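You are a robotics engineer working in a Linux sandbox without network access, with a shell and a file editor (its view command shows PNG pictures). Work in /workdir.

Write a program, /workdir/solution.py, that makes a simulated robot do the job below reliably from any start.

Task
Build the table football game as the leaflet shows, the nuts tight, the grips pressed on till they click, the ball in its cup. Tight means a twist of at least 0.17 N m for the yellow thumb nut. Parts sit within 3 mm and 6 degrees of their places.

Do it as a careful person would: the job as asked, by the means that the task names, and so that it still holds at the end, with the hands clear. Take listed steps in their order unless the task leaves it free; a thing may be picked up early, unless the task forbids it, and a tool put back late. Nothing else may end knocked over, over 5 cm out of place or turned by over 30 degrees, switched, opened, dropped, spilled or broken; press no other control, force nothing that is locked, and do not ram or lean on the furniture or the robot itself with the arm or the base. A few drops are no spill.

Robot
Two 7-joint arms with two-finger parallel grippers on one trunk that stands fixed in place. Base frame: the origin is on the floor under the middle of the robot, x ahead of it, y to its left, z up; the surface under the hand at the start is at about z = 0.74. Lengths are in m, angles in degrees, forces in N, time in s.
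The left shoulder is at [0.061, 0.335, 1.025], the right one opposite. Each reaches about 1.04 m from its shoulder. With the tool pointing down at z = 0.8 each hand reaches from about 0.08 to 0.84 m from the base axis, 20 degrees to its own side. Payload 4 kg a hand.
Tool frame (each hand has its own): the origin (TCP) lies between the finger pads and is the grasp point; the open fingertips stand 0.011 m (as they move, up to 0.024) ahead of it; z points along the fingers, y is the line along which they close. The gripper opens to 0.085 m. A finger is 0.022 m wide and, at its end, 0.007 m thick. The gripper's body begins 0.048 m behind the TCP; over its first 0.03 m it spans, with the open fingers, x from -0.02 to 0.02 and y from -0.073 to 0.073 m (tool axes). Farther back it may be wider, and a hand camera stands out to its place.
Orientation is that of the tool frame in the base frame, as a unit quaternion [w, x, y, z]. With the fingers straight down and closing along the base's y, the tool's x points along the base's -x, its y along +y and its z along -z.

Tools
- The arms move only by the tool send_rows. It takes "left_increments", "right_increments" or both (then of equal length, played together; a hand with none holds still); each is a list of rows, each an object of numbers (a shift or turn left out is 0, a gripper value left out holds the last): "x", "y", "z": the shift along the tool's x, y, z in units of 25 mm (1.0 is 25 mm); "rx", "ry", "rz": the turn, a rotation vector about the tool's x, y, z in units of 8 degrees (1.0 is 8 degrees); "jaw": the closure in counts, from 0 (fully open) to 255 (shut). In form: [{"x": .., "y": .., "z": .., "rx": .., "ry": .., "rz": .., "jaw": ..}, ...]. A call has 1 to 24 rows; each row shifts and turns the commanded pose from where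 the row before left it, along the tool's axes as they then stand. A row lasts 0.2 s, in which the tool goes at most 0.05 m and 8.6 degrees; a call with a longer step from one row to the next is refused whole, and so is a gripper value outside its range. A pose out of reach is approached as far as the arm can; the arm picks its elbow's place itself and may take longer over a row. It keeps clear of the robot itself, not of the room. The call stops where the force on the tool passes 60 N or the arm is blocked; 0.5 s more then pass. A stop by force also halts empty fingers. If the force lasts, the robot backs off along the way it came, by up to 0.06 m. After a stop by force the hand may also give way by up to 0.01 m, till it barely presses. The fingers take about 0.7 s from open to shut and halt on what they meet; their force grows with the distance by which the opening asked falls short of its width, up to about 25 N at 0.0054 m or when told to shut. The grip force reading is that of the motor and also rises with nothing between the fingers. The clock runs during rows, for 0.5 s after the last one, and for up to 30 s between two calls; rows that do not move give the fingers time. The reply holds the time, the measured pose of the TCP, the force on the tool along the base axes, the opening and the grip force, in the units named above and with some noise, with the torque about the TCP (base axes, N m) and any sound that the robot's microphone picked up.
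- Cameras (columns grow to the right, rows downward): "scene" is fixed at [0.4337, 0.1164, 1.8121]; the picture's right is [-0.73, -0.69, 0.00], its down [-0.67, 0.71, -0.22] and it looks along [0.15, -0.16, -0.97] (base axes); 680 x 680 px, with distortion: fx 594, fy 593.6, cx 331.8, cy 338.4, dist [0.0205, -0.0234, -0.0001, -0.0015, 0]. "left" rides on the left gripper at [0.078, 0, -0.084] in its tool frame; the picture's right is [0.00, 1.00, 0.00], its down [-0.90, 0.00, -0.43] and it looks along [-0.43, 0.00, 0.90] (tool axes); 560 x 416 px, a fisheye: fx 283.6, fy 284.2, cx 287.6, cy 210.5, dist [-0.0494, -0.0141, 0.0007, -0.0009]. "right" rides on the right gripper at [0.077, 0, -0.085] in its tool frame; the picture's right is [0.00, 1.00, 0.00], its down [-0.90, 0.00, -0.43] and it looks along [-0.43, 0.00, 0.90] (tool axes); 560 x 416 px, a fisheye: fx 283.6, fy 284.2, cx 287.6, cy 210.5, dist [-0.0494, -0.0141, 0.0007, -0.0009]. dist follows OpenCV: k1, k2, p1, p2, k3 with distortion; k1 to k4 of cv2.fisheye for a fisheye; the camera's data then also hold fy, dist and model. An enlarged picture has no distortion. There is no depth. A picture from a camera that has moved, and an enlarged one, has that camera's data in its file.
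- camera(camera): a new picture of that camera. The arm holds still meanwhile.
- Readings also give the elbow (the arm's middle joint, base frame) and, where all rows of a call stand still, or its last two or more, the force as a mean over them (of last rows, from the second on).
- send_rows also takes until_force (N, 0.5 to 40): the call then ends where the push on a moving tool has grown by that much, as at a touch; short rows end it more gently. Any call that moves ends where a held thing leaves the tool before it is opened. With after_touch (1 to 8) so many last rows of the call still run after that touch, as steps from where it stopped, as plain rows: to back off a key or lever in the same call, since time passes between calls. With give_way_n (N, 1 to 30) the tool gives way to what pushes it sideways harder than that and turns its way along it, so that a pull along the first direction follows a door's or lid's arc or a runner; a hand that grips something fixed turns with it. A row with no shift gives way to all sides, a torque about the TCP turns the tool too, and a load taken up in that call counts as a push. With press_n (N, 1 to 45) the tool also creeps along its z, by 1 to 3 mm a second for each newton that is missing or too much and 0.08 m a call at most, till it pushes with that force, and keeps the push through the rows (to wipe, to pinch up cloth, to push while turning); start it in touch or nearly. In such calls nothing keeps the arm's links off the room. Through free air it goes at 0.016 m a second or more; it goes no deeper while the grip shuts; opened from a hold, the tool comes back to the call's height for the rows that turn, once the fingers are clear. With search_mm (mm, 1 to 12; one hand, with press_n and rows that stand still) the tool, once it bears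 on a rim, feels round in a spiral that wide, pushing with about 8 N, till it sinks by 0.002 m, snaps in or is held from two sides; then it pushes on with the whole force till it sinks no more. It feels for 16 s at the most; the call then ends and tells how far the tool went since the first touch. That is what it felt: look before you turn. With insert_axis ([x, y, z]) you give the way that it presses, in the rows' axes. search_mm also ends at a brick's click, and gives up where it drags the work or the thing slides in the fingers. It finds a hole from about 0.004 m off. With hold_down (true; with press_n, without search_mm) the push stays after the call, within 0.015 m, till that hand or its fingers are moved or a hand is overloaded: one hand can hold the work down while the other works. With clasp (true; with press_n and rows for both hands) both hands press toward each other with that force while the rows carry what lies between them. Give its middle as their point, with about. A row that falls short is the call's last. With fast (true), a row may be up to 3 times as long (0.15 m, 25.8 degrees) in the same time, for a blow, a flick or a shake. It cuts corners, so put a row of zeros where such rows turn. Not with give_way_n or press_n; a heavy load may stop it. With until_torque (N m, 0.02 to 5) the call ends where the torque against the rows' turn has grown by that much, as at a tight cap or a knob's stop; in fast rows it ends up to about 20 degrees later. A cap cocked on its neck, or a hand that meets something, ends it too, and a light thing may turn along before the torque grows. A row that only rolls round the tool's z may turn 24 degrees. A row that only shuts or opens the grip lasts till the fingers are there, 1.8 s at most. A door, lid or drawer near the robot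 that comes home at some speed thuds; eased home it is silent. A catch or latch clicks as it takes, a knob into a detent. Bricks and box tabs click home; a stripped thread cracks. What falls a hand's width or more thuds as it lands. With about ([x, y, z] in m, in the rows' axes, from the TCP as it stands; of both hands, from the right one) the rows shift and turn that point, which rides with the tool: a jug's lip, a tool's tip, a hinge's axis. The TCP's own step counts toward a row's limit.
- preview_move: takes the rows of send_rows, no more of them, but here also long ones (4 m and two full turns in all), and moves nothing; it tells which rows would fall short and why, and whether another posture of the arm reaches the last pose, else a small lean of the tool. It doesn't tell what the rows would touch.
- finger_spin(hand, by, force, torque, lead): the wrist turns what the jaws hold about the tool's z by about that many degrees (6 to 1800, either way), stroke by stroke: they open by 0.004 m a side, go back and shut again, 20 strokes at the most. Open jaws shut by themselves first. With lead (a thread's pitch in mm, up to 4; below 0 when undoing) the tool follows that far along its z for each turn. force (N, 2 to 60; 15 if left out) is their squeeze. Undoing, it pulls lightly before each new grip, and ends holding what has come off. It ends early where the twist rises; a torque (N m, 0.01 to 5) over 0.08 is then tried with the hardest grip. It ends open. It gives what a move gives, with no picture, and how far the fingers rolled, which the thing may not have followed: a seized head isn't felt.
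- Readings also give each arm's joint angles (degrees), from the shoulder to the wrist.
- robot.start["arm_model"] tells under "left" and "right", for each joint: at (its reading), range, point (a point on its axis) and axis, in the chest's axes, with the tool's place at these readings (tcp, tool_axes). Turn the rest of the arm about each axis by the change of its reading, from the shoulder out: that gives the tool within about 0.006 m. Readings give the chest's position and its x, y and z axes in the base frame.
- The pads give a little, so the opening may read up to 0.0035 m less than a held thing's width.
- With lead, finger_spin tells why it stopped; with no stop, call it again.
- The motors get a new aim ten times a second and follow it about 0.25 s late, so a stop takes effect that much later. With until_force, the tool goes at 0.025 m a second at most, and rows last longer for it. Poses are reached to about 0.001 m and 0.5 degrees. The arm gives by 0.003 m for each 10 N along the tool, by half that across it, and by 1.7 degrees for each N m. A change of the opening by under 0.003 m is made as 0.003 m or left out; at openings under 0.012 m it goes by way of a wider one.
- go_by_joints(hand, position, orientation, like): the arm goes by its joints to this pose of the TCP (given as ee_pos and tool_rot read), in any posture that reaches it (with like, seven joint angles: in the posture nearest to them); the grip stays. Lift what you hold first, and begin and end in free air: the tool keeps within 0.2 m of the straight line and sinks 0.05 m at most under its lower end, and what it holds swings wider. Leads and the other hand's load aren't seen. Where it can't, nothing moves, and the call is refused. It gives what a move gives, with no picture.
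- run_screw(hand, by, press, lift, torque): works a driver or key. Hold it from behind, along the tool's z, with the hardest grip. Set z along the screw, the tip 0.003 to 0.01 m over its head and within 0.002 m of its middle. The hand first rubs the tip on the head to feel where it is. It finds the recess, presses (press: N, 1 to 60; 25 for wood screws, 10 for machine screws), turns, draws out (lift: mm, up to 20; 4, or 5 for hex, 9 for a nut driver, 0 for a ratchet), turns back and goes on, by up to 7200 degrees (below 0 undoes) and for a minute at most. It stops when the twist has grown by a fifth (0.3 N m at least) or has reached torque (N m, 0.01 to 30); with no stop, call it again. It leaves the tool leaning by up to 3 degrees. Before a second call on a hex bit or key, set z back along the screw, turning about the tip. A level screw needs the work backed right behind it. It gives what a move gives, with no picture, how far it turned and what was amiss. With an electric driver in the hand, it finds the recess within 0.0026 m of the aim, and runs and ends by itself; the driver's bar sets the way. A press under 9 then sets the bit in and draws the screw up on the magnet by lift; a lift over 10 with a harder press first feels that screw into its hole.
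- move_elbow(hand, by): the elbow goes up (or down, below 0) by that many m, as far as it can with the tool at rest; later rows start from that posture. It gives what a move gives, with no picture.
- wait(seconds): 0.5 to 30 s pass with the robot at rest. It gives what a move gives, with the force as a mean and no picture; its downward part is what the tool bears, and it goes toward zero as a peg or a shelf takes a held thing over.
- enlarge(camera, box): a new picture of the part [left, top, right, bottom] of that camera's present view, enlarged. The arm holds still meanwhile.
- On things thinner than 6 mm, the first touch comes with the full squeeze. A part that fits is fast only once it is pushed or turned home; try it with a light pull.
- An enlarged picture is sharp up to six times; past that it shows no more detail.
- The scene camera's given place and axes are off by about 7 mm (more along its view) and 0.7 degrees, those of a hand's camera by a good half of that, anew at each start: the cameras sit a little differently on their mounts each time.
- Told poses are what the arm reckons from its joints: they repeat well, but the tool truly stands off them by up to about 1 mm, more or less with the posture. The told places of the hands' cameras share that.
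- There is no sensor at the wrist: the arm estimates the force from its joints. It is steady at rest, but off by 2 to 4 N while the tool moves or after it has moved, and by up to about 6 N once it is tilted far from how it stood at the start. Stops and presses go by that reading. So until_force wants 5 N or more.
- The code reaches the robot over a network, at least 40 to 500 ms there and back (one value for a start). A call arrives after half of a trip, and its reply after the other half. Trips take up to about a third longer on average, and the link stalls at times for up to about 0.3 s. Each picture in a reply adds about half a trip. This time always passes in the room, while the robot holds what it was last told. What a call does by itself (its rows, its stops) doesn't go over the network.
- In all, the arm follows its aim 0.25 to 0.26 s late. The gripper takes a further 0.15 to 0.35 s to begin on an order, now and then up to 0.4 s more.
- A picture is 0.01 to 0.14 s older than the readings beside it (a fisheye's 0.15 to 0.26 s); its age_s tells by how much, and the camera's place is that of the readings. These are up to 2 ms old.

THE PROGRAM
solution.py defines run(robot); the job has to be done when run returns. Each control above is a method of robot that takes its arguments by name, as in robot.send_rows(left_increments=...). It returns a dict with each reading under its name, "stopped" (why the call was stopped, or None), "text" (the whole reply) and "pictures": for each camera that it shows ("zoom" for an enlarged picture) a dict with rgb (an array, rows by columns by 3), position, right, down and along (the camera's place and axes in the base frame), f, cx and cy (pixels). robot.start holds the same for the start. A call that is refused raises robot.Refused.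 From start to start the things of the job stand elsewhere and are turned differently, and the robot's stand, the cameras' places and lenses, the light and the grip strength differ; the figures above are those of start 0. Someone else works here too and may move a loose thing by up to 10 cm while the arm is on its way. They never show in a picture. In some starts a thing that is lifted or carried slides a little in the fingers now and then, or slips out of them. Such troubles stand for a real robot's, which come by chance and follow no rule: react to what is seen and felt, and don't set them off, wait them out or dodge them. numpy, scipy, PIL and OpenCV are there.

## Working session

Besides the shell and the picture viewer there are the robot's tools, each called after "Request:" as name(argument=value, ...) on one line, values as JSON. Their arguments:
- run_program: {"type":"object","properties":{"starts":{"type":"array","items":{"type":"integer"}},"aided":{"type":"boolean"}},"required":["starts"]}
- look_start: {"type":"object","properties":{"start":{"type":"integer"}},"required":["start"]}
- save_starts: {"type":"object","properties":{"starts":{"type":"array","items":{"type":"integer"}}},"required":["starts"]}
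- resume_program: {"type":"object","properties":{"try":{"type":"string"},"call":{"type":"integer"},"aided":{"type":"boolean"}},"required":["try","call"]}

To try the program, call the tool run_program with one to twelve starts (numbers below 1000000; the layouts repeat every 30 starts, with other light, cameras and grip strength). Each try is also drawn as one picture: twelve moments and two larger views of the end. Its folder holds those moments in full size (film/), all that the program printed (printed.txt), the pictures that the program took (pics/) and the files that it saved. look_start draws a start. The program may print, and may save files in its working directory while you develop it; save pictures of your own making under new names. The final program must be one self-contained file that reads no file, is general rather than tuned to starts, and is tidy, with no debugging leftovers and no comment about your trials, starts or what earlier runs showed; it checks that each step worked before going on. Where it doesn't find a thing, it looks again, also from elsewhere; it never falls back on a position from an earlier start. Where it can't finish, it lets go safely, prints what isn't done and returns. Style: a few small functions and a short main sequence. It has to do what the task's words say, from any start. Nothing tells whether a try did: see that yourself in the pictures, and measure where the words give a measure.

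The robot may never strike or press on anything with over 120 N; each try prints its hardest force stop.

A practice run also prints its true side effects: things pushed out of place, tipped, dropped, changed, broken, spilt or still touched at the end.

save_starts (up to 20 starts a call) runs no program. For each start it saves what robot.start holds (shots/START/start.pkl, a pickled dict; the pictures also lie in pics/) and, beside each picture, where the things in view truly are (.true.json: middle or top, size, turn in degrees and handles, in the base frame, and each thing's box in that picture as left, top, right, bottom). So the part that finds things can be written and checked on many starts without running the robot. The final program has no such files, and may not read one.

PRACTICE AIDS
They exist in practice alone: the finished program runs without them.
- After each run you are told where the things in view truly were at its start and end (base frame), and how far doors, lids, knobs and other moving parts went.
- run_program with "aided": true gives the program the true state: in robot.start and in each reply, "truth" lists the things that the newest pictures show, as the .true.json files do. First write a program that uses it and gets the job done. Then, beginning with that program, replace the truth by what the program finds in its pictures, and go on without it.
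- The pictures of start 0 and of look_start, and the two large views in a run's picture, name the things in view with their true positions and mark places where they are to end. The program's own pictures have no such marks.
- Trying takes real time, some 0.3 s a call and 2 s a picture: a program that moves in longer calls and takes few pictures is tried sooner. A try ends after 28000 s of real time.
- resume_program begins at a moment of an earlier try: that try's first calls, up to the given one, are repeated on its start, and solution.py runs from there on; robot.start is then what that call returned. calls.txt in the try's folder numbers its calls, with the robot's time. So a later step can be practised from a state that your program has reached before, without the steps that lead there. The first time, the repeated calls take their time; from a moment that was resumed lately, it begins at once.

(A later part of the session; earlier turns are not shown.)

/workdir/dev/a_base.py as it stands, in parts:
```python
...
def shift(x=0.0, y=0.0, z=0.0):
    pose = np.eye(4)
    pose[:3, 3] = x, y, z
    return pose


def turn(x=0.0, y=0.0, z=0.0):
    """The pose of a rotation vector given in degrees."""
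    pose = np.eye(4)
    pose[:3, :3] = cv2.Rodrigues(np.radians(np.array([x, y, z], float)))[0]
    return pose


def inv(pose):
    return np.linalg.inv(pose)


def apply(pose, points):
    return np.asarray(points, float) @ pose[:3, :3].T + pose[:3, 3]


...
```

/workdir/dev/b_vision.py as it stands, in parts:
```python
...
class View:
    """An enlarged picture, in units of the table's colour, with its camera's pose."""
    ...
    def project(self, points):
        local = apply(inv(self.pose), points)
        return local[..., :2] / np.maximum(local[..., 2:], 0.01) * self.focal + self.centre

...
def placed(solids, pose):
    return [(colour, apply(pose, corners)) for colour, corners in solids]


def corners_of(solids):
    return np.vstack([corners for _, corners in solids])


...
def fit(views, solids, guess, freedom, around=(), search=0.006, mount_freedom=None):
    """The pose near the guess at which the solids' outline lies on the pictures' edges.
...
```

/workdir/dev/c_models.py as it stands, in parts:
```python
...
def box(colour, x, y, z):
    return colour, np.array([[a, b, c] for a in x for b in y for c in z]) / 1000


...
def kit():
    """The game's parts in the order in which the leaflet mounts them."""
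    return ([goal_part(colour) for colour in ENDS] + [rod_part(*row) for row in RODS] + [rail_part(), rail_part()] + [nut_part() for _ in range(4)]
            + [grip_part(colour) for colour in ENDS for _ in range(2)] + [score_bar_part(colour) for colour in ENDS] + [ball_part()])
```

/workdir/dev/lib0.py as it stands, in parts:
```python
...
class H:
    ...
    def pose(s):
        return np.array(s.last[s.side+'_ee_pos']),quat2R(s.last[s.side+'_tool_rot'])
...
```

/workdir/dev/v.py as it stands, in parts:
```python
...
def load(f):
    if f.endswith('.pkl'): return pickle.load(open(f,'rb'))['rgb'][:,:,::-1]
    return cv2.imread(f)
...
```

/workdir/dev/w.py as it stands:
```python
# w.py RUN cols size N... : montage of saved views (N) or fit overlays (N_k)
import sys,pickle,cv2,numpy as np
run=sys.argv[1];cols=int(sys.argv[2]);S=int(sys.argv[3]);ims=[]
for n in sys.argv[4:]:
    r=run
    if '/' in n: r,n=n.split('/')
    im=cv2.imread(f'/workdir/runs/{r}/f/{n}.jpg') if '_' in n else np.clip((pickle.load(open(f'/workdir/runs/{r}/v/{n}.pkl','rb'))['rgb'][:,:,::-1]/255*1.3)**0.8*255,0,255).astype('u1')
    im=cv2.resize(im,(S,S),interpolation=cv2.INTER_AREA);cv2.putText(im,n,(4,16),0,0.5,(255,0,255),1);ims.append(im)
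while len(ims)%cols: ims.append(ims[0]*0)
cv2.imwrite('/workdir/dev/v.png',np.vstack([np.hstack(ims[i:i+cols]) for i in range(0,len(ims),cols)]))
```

View /workdir/dev/v.png

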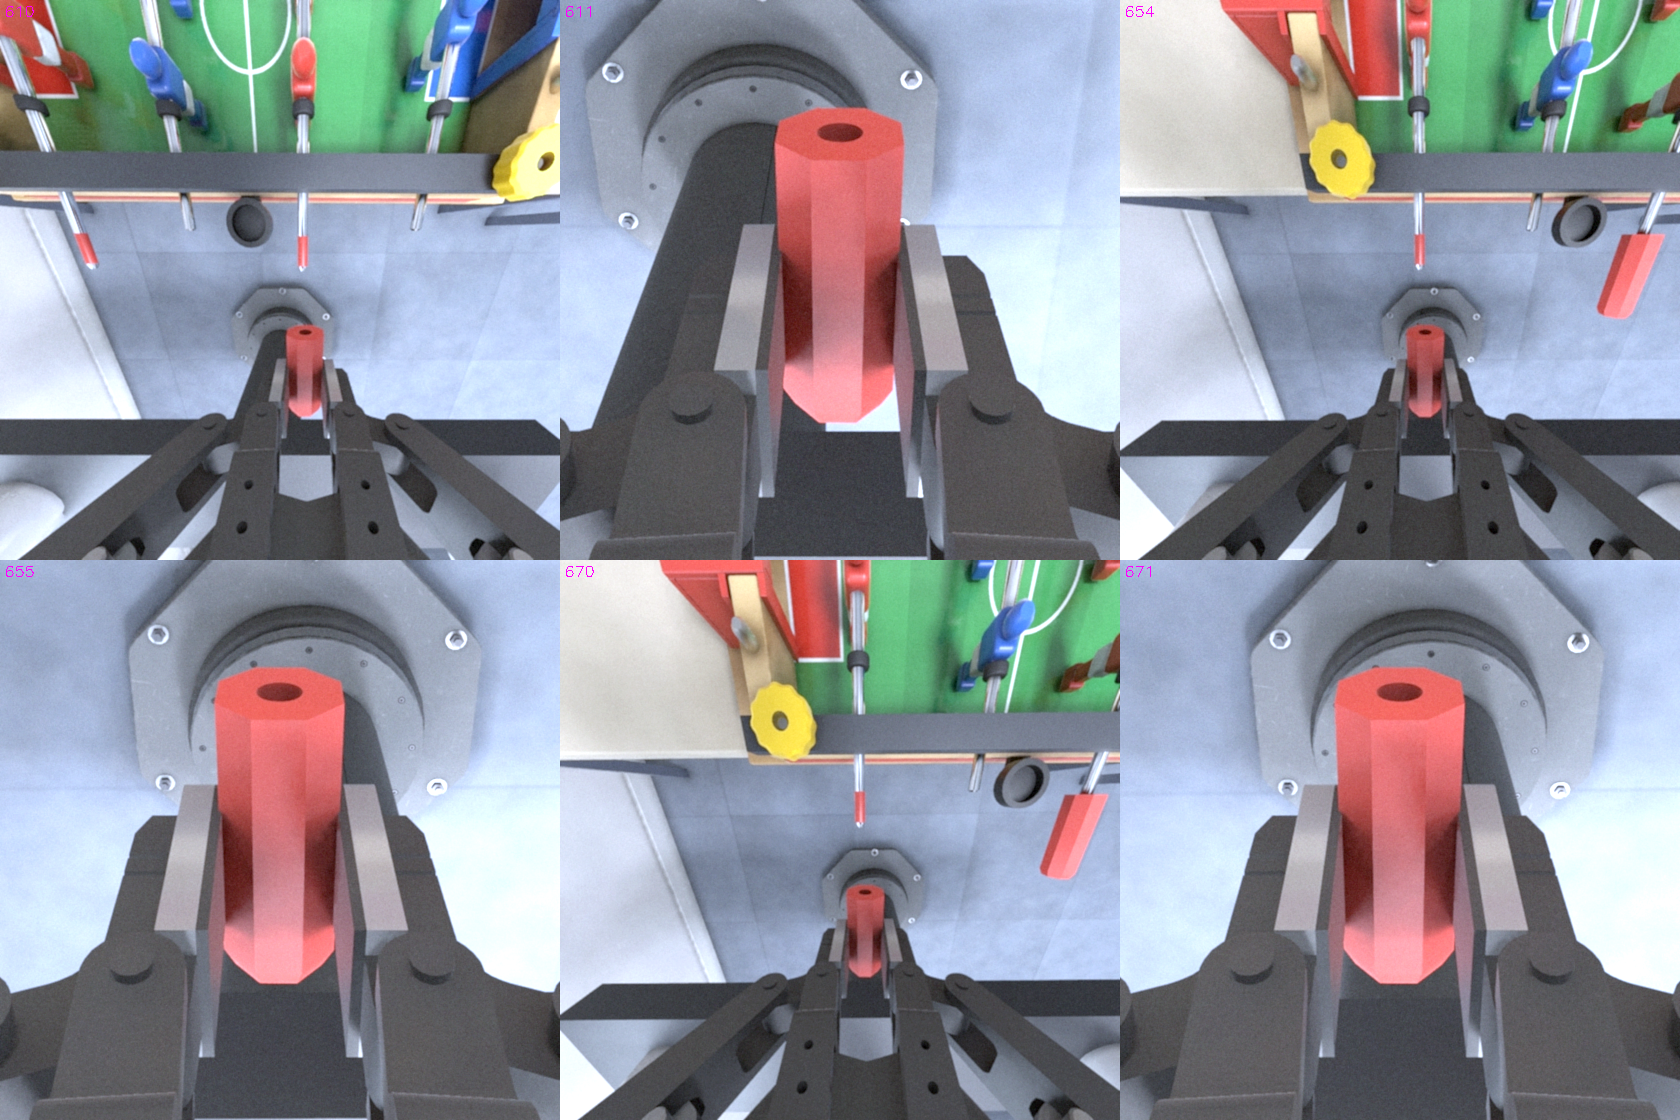

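```bash
cd /workdir/runs; ls 021_start66; grep -n "calibrate\|cabinet 0" 021_start66/log.txt | cut -c1-170 | head -60
```

```text
calls.txt
f
film
film.png
log.txt
pics
printed.txt
solution.py
state_0.pkl
state_1.pkl
state_10.pkl
state_11.pkl
state_12.pkl
state_2.pkl
state_3.pkl
state_4.pkl
state_5.pkl
state_6.pkl
state_7.pkl
state_8.pkl
state_9.pkl
state_survey.pkl
v
1:#13 t28 locate cabinet 0.6521 [755.9 29.3 740.0 y-93.7]
2:#23 t53 calibrate right 0.8846 [756.1 30.9 739.9 y-93.8 s0.1] [-0.9 1.1 -0.4 y0.1 s0.1]
3:#45 t92 calibrate left 0.8693 [756.1 32.7 739.9 y-93.7 s0.1] [0.8 0.5 -2.7 y-0.2 s0.5]
47:#128 t300 cabinet 0.9203 [755.5 32.6 740.1 y-93.8 s0.1] [ 0.12 -0.6   0.17] -0.03579
48:#145 t345 locate cabinet 0.5837 [547.6 -56.9 740.0 y-89.9]
49:#156 t374 calibrate left 0.8662 [548.0 -55.5 740.0 y-89.8] [-0.0 0.4 -2.7 y-0.1 s0.4]
50:#169 t401 calibrate right 0.8312 [547.6 -56.9 740.0 y-89.9] [-1.0 1.1 -0.0 y0.0 s0.1]
51:#173 t410 cabinet 0.8633 [548.0 -57.0 739.9 y-89.8] [ 0.09  0.35 -0.1 ] 0.03738
57:#187 t437 cabinet 0.945 [547.7 -57.0 739.9 y-89.9] [-0.07 -0.27  0.02] -0.0757
60:#195 t452 cabinet 0.8649 [547.7 -57.2 739.9 y-89.9] [ 0.29 -0.   -0.02] -0.02986
63:#198 t457 cabinet 0.8453 [547.8 -57.2 739.7 y-89.9] [-0.    0.16 -0.15] 0.07272
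72:#224 t536 cabinet 0.846 [547.7 -57.0 739.8 y-89.8] [-0.25 -0.14  0.02] 0.03271
81:#254 t625 cabinet 0.8545 [547.8 -57.2 739.8 y-89.8] [0.2  0.15 0.06] 0.00267
92:#283 t689 cabinet 0.822 [547.7 -56.6 740.0 y-89.9] [-0.57 -0.1   0.19] -0.0467
99:#292 t707 cabinet 0.8274 [547.6 -56.4 740.0 y-89.9] [-0.22 -0.13  0.01] -0.0169
102:#296 t716 cabinet 0.8782 [548.0 -55.3 740.0 y-89.8] [-1.07  0.42 -0.  ] 0.09714
108:#309 t738 cabinet 0.9004 [548.2 -55.4 740.3 y-89.8] [0.08 0.19 0.24] -0.02017
112:#317 t750 cabinet 0.954 [548.2 -55.2 740.2 y-89.8] [-0.24 -0.03 -0.05] -0.01074
115:#320 t753 cabinet 0.8836 [548.2 -55.4 740.0 y-89.8] [ 0.25  0.01 -0.2 ] 0.02154
121:#333 t774 cabinet 0.8292 [548.0 -55.4 740.1 y-89.8] [-0.01 -0.21  0.06] -0.02298
125:#341 t786 cabinet 0.9094 [548.1 -55.2 740.0 y-89.8] [-0.17  0.11 -0.08] -0.007212
128:#344 t789 cabinet 0.871 [548.1 -55.4 740.0 y-89.8] [ 0.15 -0.05 -0.04] 0.0131
134:#358 t813 cabinet 0.8091 [548.0 -55.0 740.0 y-89.8] [-0.34 -0.06 -0.01] 0.01754
138:#366 t824 cabinet 0.8843 [547.8 -55.4 739.7 y-89.8] [ 0.31 -0.16 -0.26] -0.02485
141:#369 t827 cabinet 0.848 [548.0 -55.4 739.7 y-89.8] [0.04 0.21 0.01] 0.02869
147:#383 t851 cabinet 0.7526 [548.0 -55.4 739.9 y-89.8] [ 0.05 -0.06  0.15] -0.04934
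151:#391 t862 cabinet 0.7796 [547.7 -55.3 739.8 y-89.8] [-0.16 -0.24 -0.04] 0.0445
154:#394 t865 cabinet 0.8756 [548.4 -55.6 739.8 y-89.8] [ 0.27  0.67 -0.03] 0.007137
161:#409 t890 cabinet 0.8079 [548.6 -55.3 739.7 y-89.9] [-0.29  0.19 -0.09] -0.07869
169:#419 t909 cabinet 0.7982 [548.4 -55.3 739.7 y-89.9] [ 0.01 -0.25 -0.01] -0.02846
172:#422 t914 cabinet 0.8145 [548.0 -55.5 739.8 y-89.8] [ 0.21 -0.33  0.09] 0.1163
178:#436 t939 cabinet 0.6767 [547.6 -55.2 739.8 y-89.9] [-0.27 -0.44  0.02] -0.1004
182:#444 t951 cabinet 0.7324 [548.0 -55.4 739.8 y-89.8] [ 0.16  0.42 -0.02] 0.05298
185:#448 t960 cabinet 0.7756 [547.8 -57.0 739.6 y-89.9] [ 1.64 -0.25 -0.15] -0.08339
197:#477 t1014 cabinet 0.6792 [547.7 -56.4 739.9 y-89.9] [-0.62 -0.01  0.27] 0.06083
206:#490 t1218 cabinet 0.771 [547.1 -57.2 739.7 y-90.0] [ 0.78 -0.64 -0.22] -0.1837
215:#515 t1269 cabinet 0.8253 [547.1 -57.0 739.6 y-90.0] [-0.16  0.04 -0.04] 0.003304
222:#530 t1292 cabinet 0.6815 [547.1 -57.0 739.6 y-90.0] [-0.06 -0.01 -0.02] 0.04849
230:#543 t1486 cabinet 0.8593 [547.5 -57.6 739.5 y-90.2] [ 0.66  0.34 -0.12] -0.161
237:#559 t1511 cabinet 0.7995 [548.0 -57.6 739.6 y-90.0] [-0.06  0.55  0.13] 0.1327
245:#570 t1710 cabinet 0.7593 [547.0 -57.5 739.6 y-90.1] [-0.07 -1.07  0.02] -0.1123
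252:#586 t1736 cabinet 0.9073 [546.7 -57.1 739.6 y-90.2] [-0.35 -0.22 -0.02] -0.07335
260:#597 t1945 cabinet 0.8277 [547.8 -57.5 739.5 y-90.4] [ 0.38  1.07 -0.11] -0.1572
266:#611 t1968 cabinet 0.8044 [548.3 -57.3 739.5 y-90.2] [-0.17  0.51 -0.05] 0.1387
280:#641 t2022 cabinet 0.8445 [547.7 -57.6 739.4 y-90.3] [ 0.29 -0.62 -0.03] -0.1245
286:#655 t2046 cabinet 0.8325 [548.5 -57.3 739.5 y-90.2] [-0.38  0.83  0.07] 0.1349
292:#671 t2079 cabinet 0.8598 [548.7 -57.6 739.5 y-90.3] [ 0.36  0.17 -0.  ] -0.07355
298:#688 t2114 cabinet 0.7992 [548.6 -57.1 739.6 y-90.3] [-0.47 -0.07  0.1 ] 0.03452
307:#719 t2189 cabinet 0.814 [547.7 -57.5 739.5 y-90.3] [ 0.32 -0.94 -0.14] -0.002974
313:#733 t2212 cabinet 0.8419 [548.4 -57.3 739.5 y-90.3] [-0.2   0.68  0.  ] -0.02315
319:#750 t2248 cabinet 0.8657 [548.4 -57.3 739.5 y-90.3] [ 0.    0.01 -0.02] 0.004246
326:#767 t2283 cabinet 0.8115 [548.6 -57.8 739.5 y-90.4] [0.56 0.17 0.08] -0.09441
335:#799 t2362 cabinet 0.7633 [547.9 -57.6 739.4 y-90.3] [-0.19 -0.68 -0.14] 0.03512
341:#813 t2385 cabinet 0.8028 [548.5 -57.1 739.4 y-90.2] [-0.6   0.57  0.04] 0.103
347:#829 t2418 cabinet 0.8128 [548.7 -57.5 739.5 y-90.4] [0.43 0.23 0.06] -0.1302
353:#846 t2454 cabinet 0.8389 [548.5 -57.2 739.5 y-90.3] [-0.25 -0.18 -0.01] 0.1035
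```

```bash
cd /workdir/dev; cat > lib.py <<'EOF'
import os
_src=''.join(open('/workdir/dev/'+f).read() for f in ('a_base.py','b_vision.py','c_models.py','d_find.py','e_shop.py','f_steps.py'))
exec(_src)
import pickle
np.set_printoptions(suppress=True, precision=2, linewidth=200)
def log(*a): pass
def show(*a): pass
def loadv(run,n):
    d=pickle.load(open(f'/workdir/runs/{run}/v/{n}.pkl','rb'))
    v=View.__new__(View); v.__dict__=d; v.rgb=d['rgb'].astype('f4')/255*1.6
    return v
def P(x,y,z,yaw): return shift(x/1000,y/1000,z/1000)@turn(z=yaw)
def overlay(v,solids,box=None,S=560,around=()):
    im=np.clip(v.rgb*190,0,255).astype('u1')[:,:,::-1].copy()
    if box is None:
        px=v.project(corners_of(solids)); c=(px.min(0)+px.max(0))/2; r=np.ptp(px,axis=0).max()/2+20; box=(*(c-r),*(c+r))
    k=S/(box[2]-box[0])
    im=cv2.warpAffine(im,np.array([[k,0,-k*box[0]],[0,k,-k*box[1]]]),(S,S),flags=cv2.INTER_CUBIC)
    for col,c in solids:
        h=cv2.convexHull(((v.project(c)-box[:2])*k*8).astype('i4')); cv2.polylines(im,[h],True,(255,255,0),1,cv2.LINE_AA,shift=3)
    return im
def montage(ims,cols):
    while len(ims)%cols: ims.append(ims[0]*0)
    cv2.imwrite('/workdir/dev/v.png',np.vstack([np.hstack(ims[i:i+cols]) for i in range(0,len(ims),cols)]))
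EOF
cat > g1.py <<'EOF'
exec(open('/workdir/dev/lib.py').read())
K=kit(); ims=[]
for n,c,r in ((610,P(548.3,-57.3,739.5,-90.2),4),(654,P(548.5,-57.3,739.5,-90.2),2),(670,P(548.7,-57.6,739.5,-90.3),2)):
    v=loadv('021_start66',n); rod=K[r]; pose=c@rod.seats[0]
    sol=placed([s for s in rod.shape if s[1][:,0].max()>0.05],pose)
    ims.append(overlay(v,sol,box=(180,60,420,300)))
    tip=[rod.shape[3]]
    p,sh,_=fit([v],tip,pose@shift(0,0,0),[5,3,0.01,0.01,0.01,0.01],(),0.004)
    print(n,sh,(inv(pose)@p)[:3,3]*1000)
montage(ims,3)
EOF
python3 g1.py
```

```text
610 0.8947368421052632 [-2.    0.06  0.  ]
654 0.8947368421052632 [-2.96 -0.76 -0.  ]
670 0.8947368421052632 [-4.84 -1.45  0.  ]
```

View /workdir/dev/v.png

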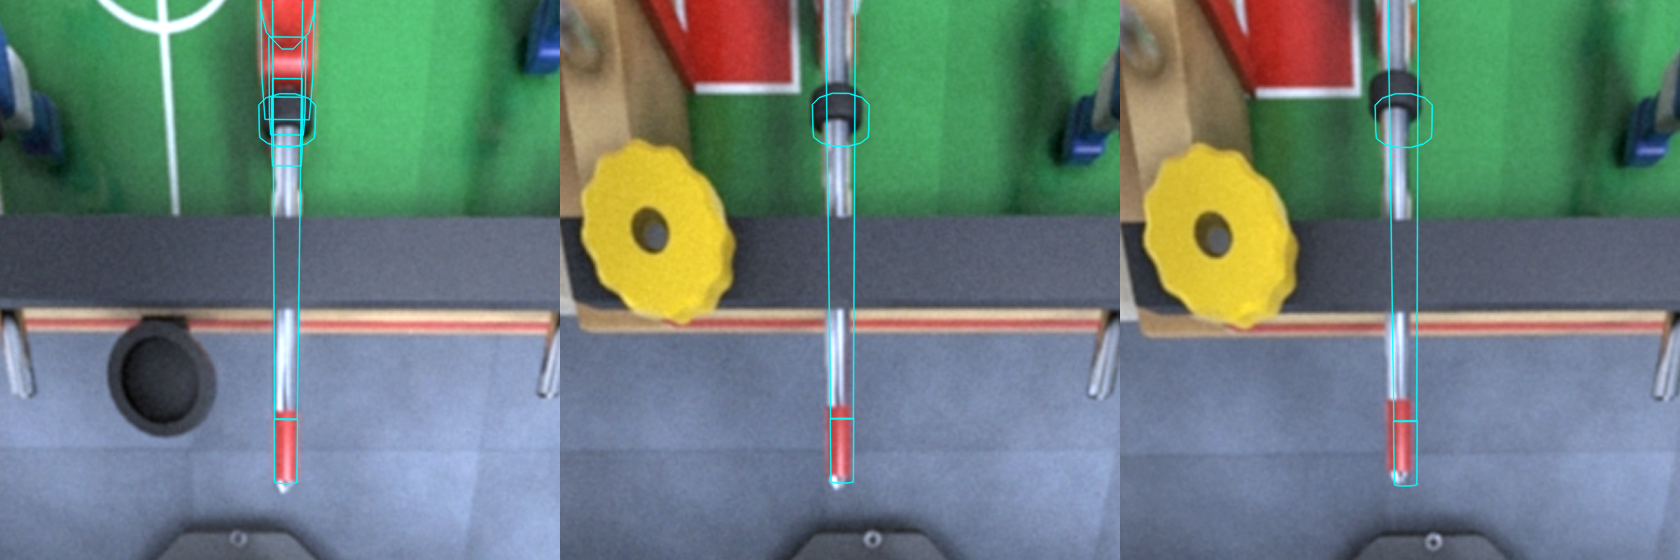

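```bash
cd /workdir/dev; cat > g2.py <<'EOF'
exec(open('/workdir/dev/lib.py').read())
import re,sys,glob
K=kit()
for f in sorted(glob.glob('/workdir/runs/%s_*/log.txt'%sys.argv[1])):
    run=f.split('/')[-2]; L=open(f).read().split('\n'); 
    for i,l in enumerate(L):
        if ' out by ' not in l: continue
        j=max(k for k in range(i) if re.match(r'#\d+ t\d+ cabinet ',L[k]))
        m=re.match(r'#(\d+) t\d+ cabinet \S+ \[(\S+) (\S+) (\S+) y(\S+?)[ \]]',L[j]); n=int(m[1]); c=P(*map(float,m.groups()[1:]))
        vs=sorted(int(x[:-4]) for x in os.listdir(f'/workdir/runs/{run}/v'))
        n=max(x for x in vs if x<=n); v=loadv(run,n)
        if v.focal>500: n=max(x for x in vs if x<n); v=loadv(run,n)
        rod=min(K[2:6],key=lambda r:np.linalg.norm(apply(c@r.seats[0],[.17,0,0])-v.tool[:3,3]))
        pose=c@rod.seats[0]
        p,sh,_=fit([v],[rod.shape[3]],pose,[5,3,0.01,0.01,0.01,0.01],(),0.006)
        h=[x for x in L[j-3:i] if ' hold ' in x][-1]
        print(run[4:],n,rod.name[:8],'%.2f'%sh,(inv(pose)@p)[:2,3]*1000,l.split('out by')[1], h.split('TRUE')[1].split('{')[0] if 'TRUE' in h else '')
EOF
python3 g2.py 021 | awk 'NR<=45'; python3 g2.py 020 | awk 'NR<=34'
```

```text
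start64 688 red atta 0.90 [-1.29  0.51]  [ 1.07 -0.22  0.21]  [ 0.25  0.29 -0.08] 
start64 732 red defe 0.85 [-2.36 -0.63]  [1.22 0.17 0.17]  [0.81 0.89 0.33] 
start64 774 blue def 0.00 [ 0. -0.]  [16.92  0.09 -0.76]  [ 0.51  0.63 -0.06] 
start64 791 blue def 0.00 [ 0. -0.]  [15.63  0.38 -1.86]  [0.65 0.88 0.08] 
start64 807 blue def 0.00 [0. 0.]  [18.94  0.61  1.54]  [0.26 0.49 0.45] 
start64 854 blue def 0.00 [0. 0.]  [19.49 -0.15 -0.28]  [ 0.16  0.65 -0.14] 
start64 870 blue def 0.00 [0. 0.]  [18.51  0.59 -2.66]  [ 0.71 -0.04 -0.29] 
start64 887 blue def 0.00 [0. 0.]  [18.31 -0.04  0.92]  [ 0.47 -0.08  0.01] 
start64 934 blue def 0.00 [0. 0.]  [18.26  0.01 -0.51]  [1.42 0.52 0.2 ] 
start64 951 blue def 0.00 [0. 0.]  [18.1   0.38 -3.01]  [1.08 0.64 0.18] 
start64 967 blue def 0.00 [0. 0.]  [17.21  0.37  0.58]  [ 0.46  0.69 -0.3 ] 
start66 610 red atta 0.89 [-1.99  0.06]  [ 0.61 -0.59  0.2 ]  [-0.12 -0.8  -0.03] 
start66 654 red defe 0.89 [-2.96 -0.77]  [18.58  0.29 -0.3 ]  [ 0.22 -0.56  0.28] 
start66 670 red defe 0.89 [-4.86 -1.46]  [18.94 -0.24 -1.49]  [-0.51 -1.26 -0.48] 
start66 687 red defe 0.89 [-5.15 -1.68]  [17.85  0.28  1.42]  [-0.07 -1.02 -0.26] 
start66 732 red defe 1.00 [-5.78 -1.76]  [18.38  0.06 -0.56]  [-0.09 -1.21 -0.24] 
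start66 749 red defe 0.89 [-5.24 -1.66]  [17.69  0.23  0.76]  [ 0.67 -0.37  0.  ] 
start66 766 red defe 1.00 [-6.06 -1.88]  [17.84  0.09 -1.23]  [-0.4  -1.01 -1.04] 
start66 812 red defe 0.89 [-5.9  -2.02]  [18.83 -0.23  0.16]  [ 0.32 -1.09 -0.16] 
start66 828 red defe 0.95 [-4.28 -1.88]  [18.62 -0.16  1.3 ]  [ 0.49 -0.93  0.03] 
start66 845 red defe 0.95 [-5.54 -0.64]  [18.29 -0.98 -1.58]  [ 0.14 -1.52 -0.1 ] 
start78 547 red atta 0.94 [-2.16  0.2 ]  [ 1.41 -0.2  -0.38]  [ 1.   -0.57  0.13] 
start78 591 red defe 0.94 [-1.43 -0.61]  [ 1.29  0.82 -0.  ]  [ 0.88 -0.74  0.58] 
start78 634 blue def 0.00 [0. 0.]  [15.21  0.66  0.02]  [ 1.05  0.15 -0.34] 
start78 651 blue def 0.00 [-0.  0.]  [16.    0.4   2.04]  [ 0.91 -0.42  0.4 ] 
start78 667 blue def 0.00 [0. 0.]  [16.74  0.2  -0.77]  [ 0.61 -0.23 -0.54] 
start78 711 blue def 0.00 [ 0. -0.]  [16.32  0.11  0.08]  [ 0.71 -0.24 -0.41] 
start78 728 blue def 0.00 [0. 0.]  [15.4  -0.05 -2.31]  [ 0.53 -0.   -0.43] 
start78 744 blue def 0.00 [0. 0.]  [16.19  0.51  0.48]  [0.76 0.26 0.09] 
start78 791 blue def 0.00 [0. 0.]  [15.76 -0.28 -1.16]  [0.54 0.53 0.19] 
start78 808 blue def 0.00 [ 0. -0.]  [12.03 -0.01 -2.74]  [ 0.99  0.61 -0.22] 
start78 825 blue def 0.00 [0. 0.]  [17.83 -0.13  1.33]  [1.23 0.34 0.36] 
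start78 871 blue def 0.00 [ 0. -0.]  [16.34 -0.21 -0.32]  [ 1.69 -0.27 -0.03] 
start78 888 blue def 0.00 [0. 0.]  [16.33 -0.11 -3.1 ]  [ 0.92 -0.58 -0.41] 
start78 905 blue def 0.00 [-0.  0.]  [15.28  0.35  0.25]  [ 0.44 -0.29 -0.32] 
start78 951 blue def 0.00 [0. 0.]  [15.98 -0.73 -0.4 ]  [ 0.75  0.28 -0.32] 
start78 968 blue def 0.00 [ 0. -0.]  [14.98  0.4  -2.57]  [ 0.83  0.49 -0.2 ] 
start78 985 blue def 0.00 [0. 0.]  [15.44  0.12  0.43]  [ 1.9   0.3  -0.16] 
start78 1029 blue def 0.00 [0. 0.]  [15.62  0.62 -1.08]  [ 0.47 -0.04 -0.39] 
start78 1046 blue def 0.00 [0. 0.]  [15.66  0.54 -2.46]  [0.91 0.07 0.06] 
start78 1063 blue def 0.00 [0. 0.]  [13.6   0.11  1.03]  [0.94 0.64 0.38] 
start80 699 red atta 1.00 [-1.23  0.3 ]  [ 1.53 -0.79  0.32]  [ 1.22 -0.64  0.18] 
start80 746 red defe 1.00 [-2.32 -1.15]  [18.89  0.36  0.87]  [ 0.41 -1.39 -0.22] 
start80 762 red defe 1.00 [-4.42 -1.39]  [20.14  0.69  1.61]  [ 1.31 -1.41 -0.65] 
start80 779 red defe 1.00 [-3.11 -1.53]  [19.88 -0.45 -1.27]  [ 0.82 -1.37 -0.37] 
start31 544 red defe 0.90 [-2.06 -0.46]  [0.52 0.17 0.58]  [ 0.83 -0.17 -0.44] 
start31 596 red atta 0.90 [-2.73  0.25]  [ 1.05 -0.71 -0.34]  [ 1.06 -0.29 -0.38] 
start31 641 blue att 0.00 [0. 0.]  [0.68 0.02 0.2 ]  [0.59 0.3  0.44] 
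start31 686 blue def 0.00 [0. 0.]  [ 1.47 -0.5  -0.32]  [ 1.14  0.53 -0.48] 
start33 570 red defe 1.00 [-1.55 -0.38]  [1.46 0.22 0.27]  [-0.2  -0.56  1.01] 
start33 624 red atta 0.94 [-1.26 -0.06]  [ 1.06 -0.05  0.11]  [ 0.82 -0.61 -0.26] 
start33 670 blue att 0.00 [0. 0.]  [1.16 0.35 0.73]  [ 0.52 -0.46  0.74] 
start33 717 blue def 0.00 [-0. -0.]  [0.08 0.07 0.52]  [ 0.46 -0.23  0.6 ] 
start38 674 red defe 0.94 [-1.13 -1.19]  [ 0.42 -0.57 -0.36]  [-1.37 -0.34  0.85] 
start38 730 red atta 1.00 [-1.22  0.07]  [ 0.66  1.08 -0.12]  [-0.44 -0.29  0.36] 
start38 775 blue att 0.00 [0. 0.]  [1.93 0.3  0.53]  [-0.62 -1.04 -0.01] 
start38 820 blue def 0.00 [ 0. -0.]  [ 1.49 -0.53  0.22]  [-0.62 -0.13 -0.16] 
start39 563 red defe 1.00 [-1.35 -0.01]  [ 0.92  0.27 -0.22]  [-0.96 -0.17  0.71] 
start39 612 red atta 1.00 [-0.5  0.2]  [ 1.41 -0.29  0.04]  [-0.51 -0.11  0.87] 
start39 663 blue att 1.00 [-1.49  0.3 ]  [17.43  0.24 -0.49]  [ 0.1  -1.11  0.24] 
start39 684 blue att 0.89 [-5.62  0.07]  [ 0.56 -0.23  0.65]  [-1.25 -0.73  1.11] 
start39 730 blue def 0.00 [0. 0.]  [ 4.55 -0.95  0.43]  [ 0.24 -0.5   0.46] 
start41 528 red defe 0.94 [-1.44 -0.73]  [ 1.3  -0.09  0.14]  [ 0.3  -0.12  0.06] 
start41 573 red atta 0.94 [-1.7   1.16]  [18.26  0.06 -0.22]  [0.69 0.21 0.26] 
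start41 623 red atta 0.94 [-4.61  1.09]  [ 0.99 -0.17  0.11]  [ 0.64  0.41 -0.45] 
start41 668 blue att 0.00 [0. 0.]  [-0.01 -0.21 -0.18]  [ 1.31 -0.24 -0.05] 
start41 714 blue def 0.00 [ 0. -0.]  [ 0.78 -0.55 -0.67]  [0.29 0.25 0.44] 
start47 500 red defe 0.95 [-1.79 -0.63]  [1.25 0.25 0.23]  [0.19 0.08 0.3 ] 
start47 548 red atta 0.00 [0. 0.]  [ 1.25  0.6  -0.32]  [ 0.62 -0.08 -0.48] 
start47 594 blue att 0.00 [0. 0.]  [ 1.27  0.32 -0.27]  [-0.33 -0.56 -0.26] 
start47 663 blue def 0.00 [0. 0.]  [ 1.33 -0.06 -0.08]  [ 0.12 -0.37  0.27] 
start51 601 red defe 0.89 [-1.44 -0.8 ]  [ 0.58 -0.09  0.38]  [ 0.68  0.08 -0.07] 
start51 649 red atta 0.00 [0. 0.]  [ 0.72 -0.15 -0.42]  [-0.45 -0.34  0.31] 
start51 697 blue att 0.00 [0. 0.]  [ 1.36 -0.18  0.22]  [ 0.61 -1.53 -0.14] 
start51 744 blue def 0.00 [0. 0.]  [ 1.39 -0.28  0.22]  [ 1.12 -1.24 -0.19] 
start53 614 red defe 0.89 [-1.13 -0.86]  [ 1.38 -0.18 -0.06]  [0.07 0.44 0.6 ] 
start53 659 red atta 0.95 [-1.58  0.37]  [ 1.35 -0.56 -0.2 ]  [ 0.41  0.62 -0.32] 
start53 711 blue att 0.00 [0. 0.]  [1.83 0.25 0.15]  [0.33 1.29 0.41] 
start53 758 blue def 0.00 [0. 0.]  [ 0.87 -1.23 -0.06]  [ 0.64 -0.05  0.28] 
```

```bash
cd /workdir/dev; python3 w.py 021_start64 3 560 774 791 854 021_start78/634 021_start78/651 020_start39/663; grep -n "^#77[3-9]\|^#78[0-9]" ../runs/021_start64/log.txt | cut -c1-200;  grep -n "route blue grip" ../runs/021_start*/log.txt | cut -c1-200 | head
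```

```text
340:#775 t2292 hold blue grip 0.9317 0.9385 [ 0.03  0.03 -0.02] [-0.01 -0.07  0.02] TRUE [ 0.51  0.63 -0.06] {'yaw': 89.0, 'tilt': 90}
341:#775 t2292 cabinet 0.875 [505.7 -49.0 739.6 y-90.4 s0.1] [-5.35 -3.56  0.02] 0.1702
342:#778 t2298 back 0.8344 [362.1 -139.5 810.8 y-0.4 s24.9]
343:#783 t2311 rod backed l [382.1 -140.0 810.5 y-0.2 s24.8] off [-0.8  0.4 -3.1] F [-1.4  0.9 -1.1] T [-0.43, -0.26, 0.07] o 0 32.5 J [ 29  45 -28 100   6  20 -51] None
344:#784 t2314 slid on r [663.0 -147.2 816.3 y-0.3 s0.5] off [0. 0. 0.] F [ 0.7  2.1 -1.8] T [-0.23, 0.0, 0.02] o 0.0184 40.7 J [ 18  55   4  61  -3  63 -15] stopped in row 10 (right hand): the force 
345:#784 t2314 out by [16.92  0.09 -0.76]
../runs/021_start64/log.txt:67:#183 t424 route blue grip right 0.0005032 18.5 [664.0 -201.7 767.4 y23.1] [485.7 -486.4 767.4 y23.1] True
../runs/021_start64/log.txt:72:#197 t454 route blue grip right 0.5277 18.5 [517.5 -195.4 767.4 y-25.2] [475.8 -310.6 767.4 y19.8] True
../runs/021_start64/log.txt:336:#762 t2268 route blue grip right 0.5193 18.5 [485.7 -486.4 767.4 y23.1] [650.3 -153.5 816.0 y-0.6 s0.1] True
../runs/021_start64/log.txt:363:#842 t2449 route blue grip right 0.5193 18.5 [484.4 -486.8 767.4 y23.1] [650.3 -153.7 816.1 y-0.6 s0.1] True
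../runs/021_start64/log.txt:391:#922 t2631 route blue grip right 0.5193 18.5 [481.6 -486.1 767.4 y23.2] [650.1 -153.6 816.1 y-0.6 s0.1] True
../runs/021_start69/log.txt:48:#128 t333 route blue grip right 0.001547 18.5 [667.0 -248.2 767.4 y-6.9] [692.0 -284.5 767.4 y-6.9] True
../runs/021_start78/log.txt:279:#622 t1856 route blue grip right 0.5174 18.5 [640.8 -325.8 767.4 y36.9] [650.6 -172.2 816.3 y-4.0 s0.1] True
../runs/021_start78/log.txt:307:#699 t2023 route blue grip right 0.5173 18.5 [640.5 -327.5 767.4 y35.6] [650.2 -172.4 816.3 y-4.0 s0.1] True
../runs/021_start78/log.txt:334:#779 t2194 route blue grip right 0.5173 18.5 [640.5 -329.3 767.4 y35.5] [649.7 -172.1 816.3 y-3.9 s0.1] True
../runs/021_start78/log.txt:362:#857 t2362 route blue grip right 0.5172 18.5 [641.7 -332.3 767.4 y35.0] [649.6 -172.1 816.2 y-3.9 s0.1] True
```

View /workdir/dev/v.png

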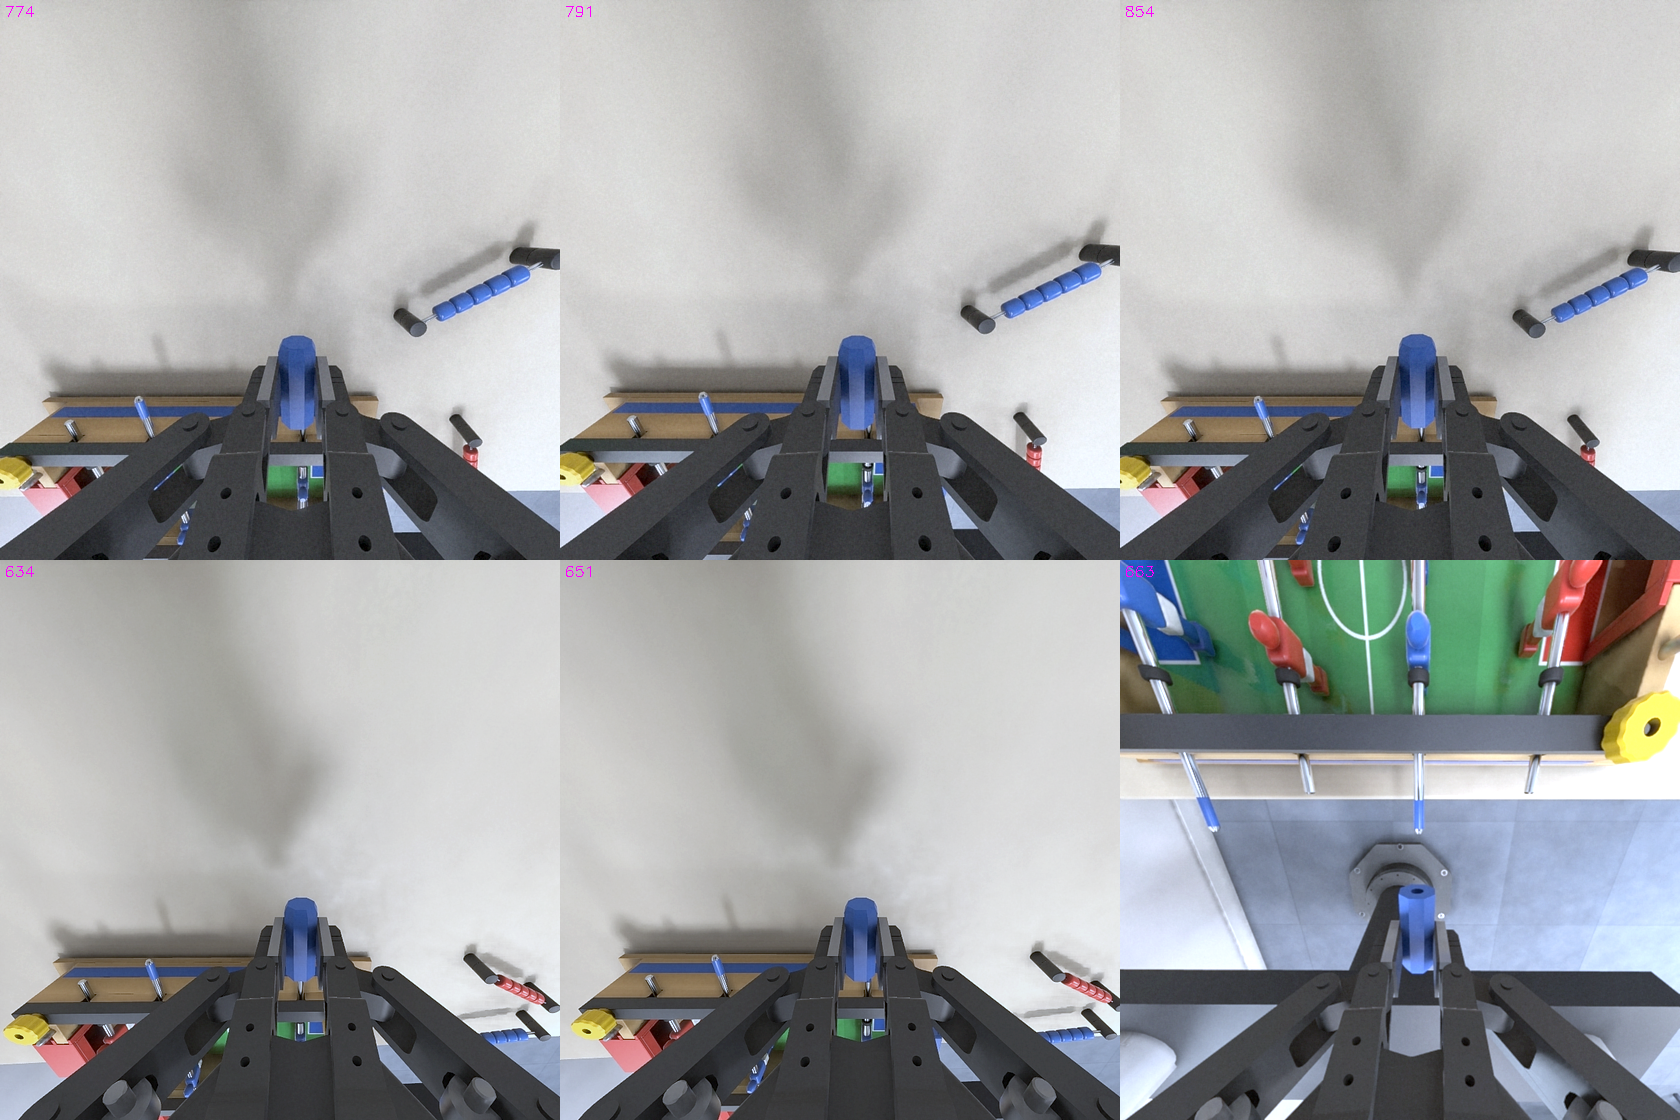

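```bash
cd /workdir/runs; for r in 020 021; do echo == $r; cat ${r}_*/log.txt | grep -c " down 6\| down [lr] "; cat ${r}_*/log.txt | grep -c " down 10\| search "; cat ${r}_*/log.txt | grep -c " down None"; done; grep -h "seated" 021_*/log.txt | cut -c1-110 | awk '{print}' | head -70
```

```text
== 020
215
19
0
== 021
134
14
9
#282 t643 seated red goal 0.7852 [-0.31 -0.36 -1.63] [ 0.51 -0.06  0.56]
#308 t696 seated blue goal 0.92 [-0.88  0.05 -1.44] [0.12 0.55 0.03]
#334 t742 seated red defence rod 0.4544 [-0.07 -1.63 -0.02] [ 4.35 -0.01  0.22]
#359 t783 seated blue attack rod 0.6735 [ 0.78 -0.05 -0.01] [-2.47  0.38 -0.07]
#384 t825 seated red attack rod 0.46 [-0.36  0.37  0.03] [ 2.55 -0.07  0.14]
#409 t866 seated blue defence rod 0.6013 [-0.43 -1.11 -0.01] [ 5.65  0.07 -0.06]
#447 t968 seated blue defence rod 0.6585 [-0.78 -1.09  0.03] [ 0.33  0.06 -0.06]
#488 t1045 seated top rail 0.6531 [0.55 0.42 0.05] [ 0.01 -0.23 -0.12]
#541 t1149 seated top rail 0.6886 [-0.5   0.03 -0.04] [ 0.01  0.14 -0.18]
#196 t452 seated red goal 0.9862 [-0.38  0.14 -1.15] [-0.14  0.73  0.1 ]
#293 t707 seated blue goal 0.9545 [ 0.44  0.2  -0.82] [ 0.13 -0.27  0.29]
#318 t750 seated red defence rod 0.6015 [-0.28 -0.78  0.01] [-0.    0.14  0.05]
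#342 t786 seated blue attack rod 0.6536 [-0.46  0.51  0.04] [ 0.12  0.25 -0.06]
#367 t824 seated red attack rod 0.5303 [-0.41 -0.33  0.05] [-3.28 -0.11  0.05]
#392 t862 seated blue defence rod 0.7301 [ 0.12 -0.84 -0.03] [-0.13 -0.11 -0.07]
#420 t909 seated top rail 0.4849 [0.71 1.04 0.03] [-0.02 -0.01  0.13]
#445 t951 seated top rail 0.6812 [-0.17  0.17 -0.04] [-0.01  0.03  0.18]
#213 t536 seated red goal 0.8258 [-2.44 -0.44 -0.47] [-0.41  2.57 -0.09]
#238 t587 seated blue goal 0.8695 [ 0.58  0.07 -0.94] [ 0.12 -0.07  0.27]
#264 t640 seated red defence rod 0.677 [-0.44 -0.89  0.01] [ 0.23  0.38 -0.09]
#219 t512 seated red goal 0.8781 [ 0.26  0.45 -1.04] [ 0.18 -0.19 -0.7 ]
#247 t563 seated blue goal 0.7959 [-0.27 -1.52 -1.04] [-0.17 -0.03 -0.08]
#272 t606 seated red defence rod 0.584 [ 0.63 -0.79  0.01] [-1.11  0.14 -0.02]
#296 t642 seated blue attack rod 0.6324 [-0.17 -0.1  -0.  ] [-3.48  0.3  -0.01]
#321 t681 seated red attack rod 0.5455 [0.4  1.   0.03] [-0.78  0.24 -0.06]
#346 t719 seated blue defence rod 0.5964 [-1.17 -1.15  0.08] [-1.63  0.1   0.01]
#200 t442 seated red goal 0.9749 [-0.63 -0.34 -1.49] [-0.01  0.65  0.12]
#225 t485 seated blue goal 0.8801 [-0.98  0.65 -0.77] [-0.05  1.73  0.  ]
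#250 t525 seated red defence rod 0.6369 [-0.1  -1.11  0.01] [-0.96  0.17 -0.  ]
#274 t560 seated blue attack rod 0.6677 [0.65 0.31 0.07] [1.14 0.22 0.02]
#299 t597 seated red attack rod 0.5278 [-0.65 -0.32 -0.  ] [-4.42 -0.05  0.21]
#324 t634 seated blue defence rod 0.6922 [-0.1  -0.8   0.05] [ 0.28 -0.21 -0.05]
#351 t675 seated top rail 0.4881 [ 0.53 -0.76  0.07] [ 0.01  0.01 -0.03]
#376 t715 seated top rail 0.7005 [ 0.16 -0.36 -0.05] [ 0.   -0.17 -0.16]
#283 t639 seated red goal 0.9422 [ 0.74  0.71 -1.21] [-0.04  0.    0.04]
#308 t686 seated blue goal 0.8832 [-0.06 -0.29 -0.76] [-0.37  0.58  0.04]
#336 t733 seated red defence rod 0.4912 [-0.08 -1.08 -0.  ] [ 5.76 -0.06  0.08]
#420 t947 seated red defence rod 0.4903 [-1.17 -1.19 -0.03] [4.27 0.15 0.01]
#445 t986 seated blue attack rod 0.6549 [ 0.6   0.46 -0.02] [ 4.96  0.43 -0.13]
#470 t1026 seated red attack rod 0.4411 [ 0.12 -0.29  0.05] [-2.95 -0.07 -0.11]
#495 t1067 seated blue defence rod 0.6686 [ 0.48 -0.99 -0.03] [4.08 0.07 0.  ]
#522 t1110 seated top rail 0.5454 [-0.54  0.49 -0.01] [-0.02 -0.38 -0.17]
#574 t1215 seated top rail 0.6764 [ 0.48  0.08 -0.03] [-0.01 -0.24  0.27]
```

```bash
cd /workdir/runs; grep -B4 "askew" 021_*/log.txt | grep "hold\|askew\|short\|down" | cut -c1-220 | head -40
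```

```text
021_start69/log.txt-#286 t692 down 6 l [537.9 -88.6 816.1 y179.3 s0.3] off [0. 0. 0.] F [-0.3 -0.2  3.1] T [-0.03, -0.29, 0.29] o 0.006 25.5 J [ 23  66 -52  57  48  76 115] stopped in row 10 (left hand): the force on the
021_start69/log.txt-#286 t692 short by [ 0.46 -0.76  0.23]
021_start69/log.txt-#287 t692 hold blue attack rod 0.596 0.6809 [ 0.05  0.04 -0.08] [0.   1.75 0.  ] TRUE [ 2.18  0.21 -1.31] {'yaw': -91.0, 'tilt': 90}
021_start69/log.txt:#287 t692 TROUBLE the blue attack rod sits askew
021_start69/log.txt-#323 t805 down 6 l [538.0 -88.4 816.2 y178.9 s0.3] off [0. 0. 0.] F [ 0.7 -1.5  4.1] T [0.14, 0.12, 0.26] o 0.006 25.1 J [ 22  67 -55  57  51  77 114] stopped in row 10 (left hand): the force on the t
021_start69/log.txt-#323 t805 short by [-0.41 -0.51 -0.41]
021_start69/log.txt-#324 t805 hold blue attack rod 0.5589 0.6622 [-0.63  0.06 -0.07] [-0.    1.93  0.01] TRUE [ 1.5  -0.14 -2.02] {'yaw': -91.0, 'tilt': 90}
021_start69/log.txt:#324 t805 TROUBLE the blue attack rod sits askew
021_start69/log.txt-#362 t923 down 6 l [539.1 -88.4 814.8 y178.9 s0.4] off [0. 0. 0.] F [ 1.  -2.6  2. ] T [0.29, 0.04, 0.13] o 0.006 25.3 J [ 23  65 -49  58  45  74 117] stopped in row 10 (left hand): the force on the t
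021_start69/log.txt-#362 t923 short by [ 0.9  -0.56 -0.39]
021_start69/log.txt-#363 t923 hold blue attack rod 0.5841 0.6206 [-0.77  0.09 -0.06] [-0.    1.4   0.01] TRUE [ 1.72  0.49 -1.67] {'yaw': -91.0, 'tilt': 90}
021_start69/log.txt:#363 t923 TROUBLE the blue attack rod sits askew
021_start69/log.txt-#399 t1036 down 6 l [538.3 -88.4 814.5 y178.9 s0.1] off [0. 0. 0.] F [ 1.6 -1.9  2. ] T [0.09, 0.24, 0.36] o 0.0056 25 J [ 22  66 -52  57  48  75 116] stopped in row 10 (left hand): the force on the t
021_start69/log.txt-#399 t1036 short by [-0.02 -0.58 -0.24]
021_start69/log.txt-#400 t1036 hold blue attack rod 0.523 0.5806 [-1.47  0.07 -0.05] [-0.    0.35  0.01] TRUE [ 1.09  0.03 -1.64] {'yaw': -91.0, 'tilt': 90}
021_start69/log.txt:#400 t1036 TROUBLE the blue attack rod sits askew
021_start69/log.txt-#438 t1151 down 6 l [538.4 -88.2 814.8 y179.2 s0.1] off [0. 0. 0.] F [1.6 1.3 3.1] T [-0.21, 0.06, 0.33] o 0.006 24.4 J [ 24  65 -48  58  44  74 117] stopped in row 10 (left hand): the force on the to
021_start69/log.txt-#438 t1151 short by [-0.36 -0.12 -0.24]
021_start69/log.txt-#439 t1151 hold blue attack rod 0.5482 0.6564 [-1.14  0.03 -0.09] [-0.    2.63  0.  ] TRUE [ 1.6  -0.29 -1.67] {'yaw': -91.0, 'tilt': 90}
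021_start69/log.txt:#439 t1151 TROUBLE the blue attack rod sits askew
021_start69/log.txt-#475 t1264 down 6 l [537.0 -87.9 815.3 y179.4 s0.4] off [0. 0. 0.] F [ 1.4 -1.2  2.9] T [-0.08, 0.11, 0.12] o 0.006 25.5 J [ 23  66 -50  57  46  75 116] stopped in row 10 (left hand): the force on the
021_start69/log.txt-#475 t1264 short by [-0.64 -0.39 -0.23]
021_start69/log.txt-#476 t1264 hold blue attack rod 0.537 0.5638 [ 0.15  0.04 -0.06] [-0.    1.02 -0.  ] TRUE [ 2.46  0.72 -1.78] {'yaw': -91.0, 'tilt': 90}
021_start69/log.txt:#476 t1264 TROUBLE the blue attack rod sits askew
021_start76/log.txt-#369 t759 short by [ 0.18 -0.11  7.99]
021_start76/log.txt-#370 t763 down None l [456.3 -5.7 830.5 y-90.2 s5.4] off [0. 0. 0.] F [ 0.9 -2.  -0.8] T [0.12, 0.11, -0.01] o 0.014 38 J [ 22  50 -38  83  36  64  22] stopped in row 4 (left hand): it sank and bears 
021_start76/log.txt-#370 t763 short by [ 0.98 -1.11 -0.31]
021_start76/log.txt-#371 t763 hold top rail 0.3058 0.4346 [-0.01  0.03 -0.08] [-0.    4.61  0.18] TRUE [-1.48 -0.26 -5.54] {'yaw': -90.0, 'tilt': 0}
021_start76/log.txt:#371 t763 TROUBLE the top rail sits askew
021_start80/log.txt-#372 t832 down 6 l [511.9 44.6 815.0 y0.6 s1.6] off [0. 0. 0.] F [1.2 0.1 0.8] T [0.3, 0.21, 0.11] o 0.0059 33.6 J [ 19  47 -25  86  25  51 -52] stopped in row 9 (left hand): the force on the tool cha
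021_start80/log.txt-#372 t832 short by [-0.25  0.57 -0.48]
021_start80/log.txt-#373 t832 hold red defence rod 0.4231 0.5149 [ 0.6   0.06 -0.06] [-0.   -1.53  0.01] TRUE [-0.48  0.93 -1.48] {'yaw': -89.0, 'tilt': 90}
021_start80/log.txt:#373 t832 TROUBLE the red defence rod sits askew
```

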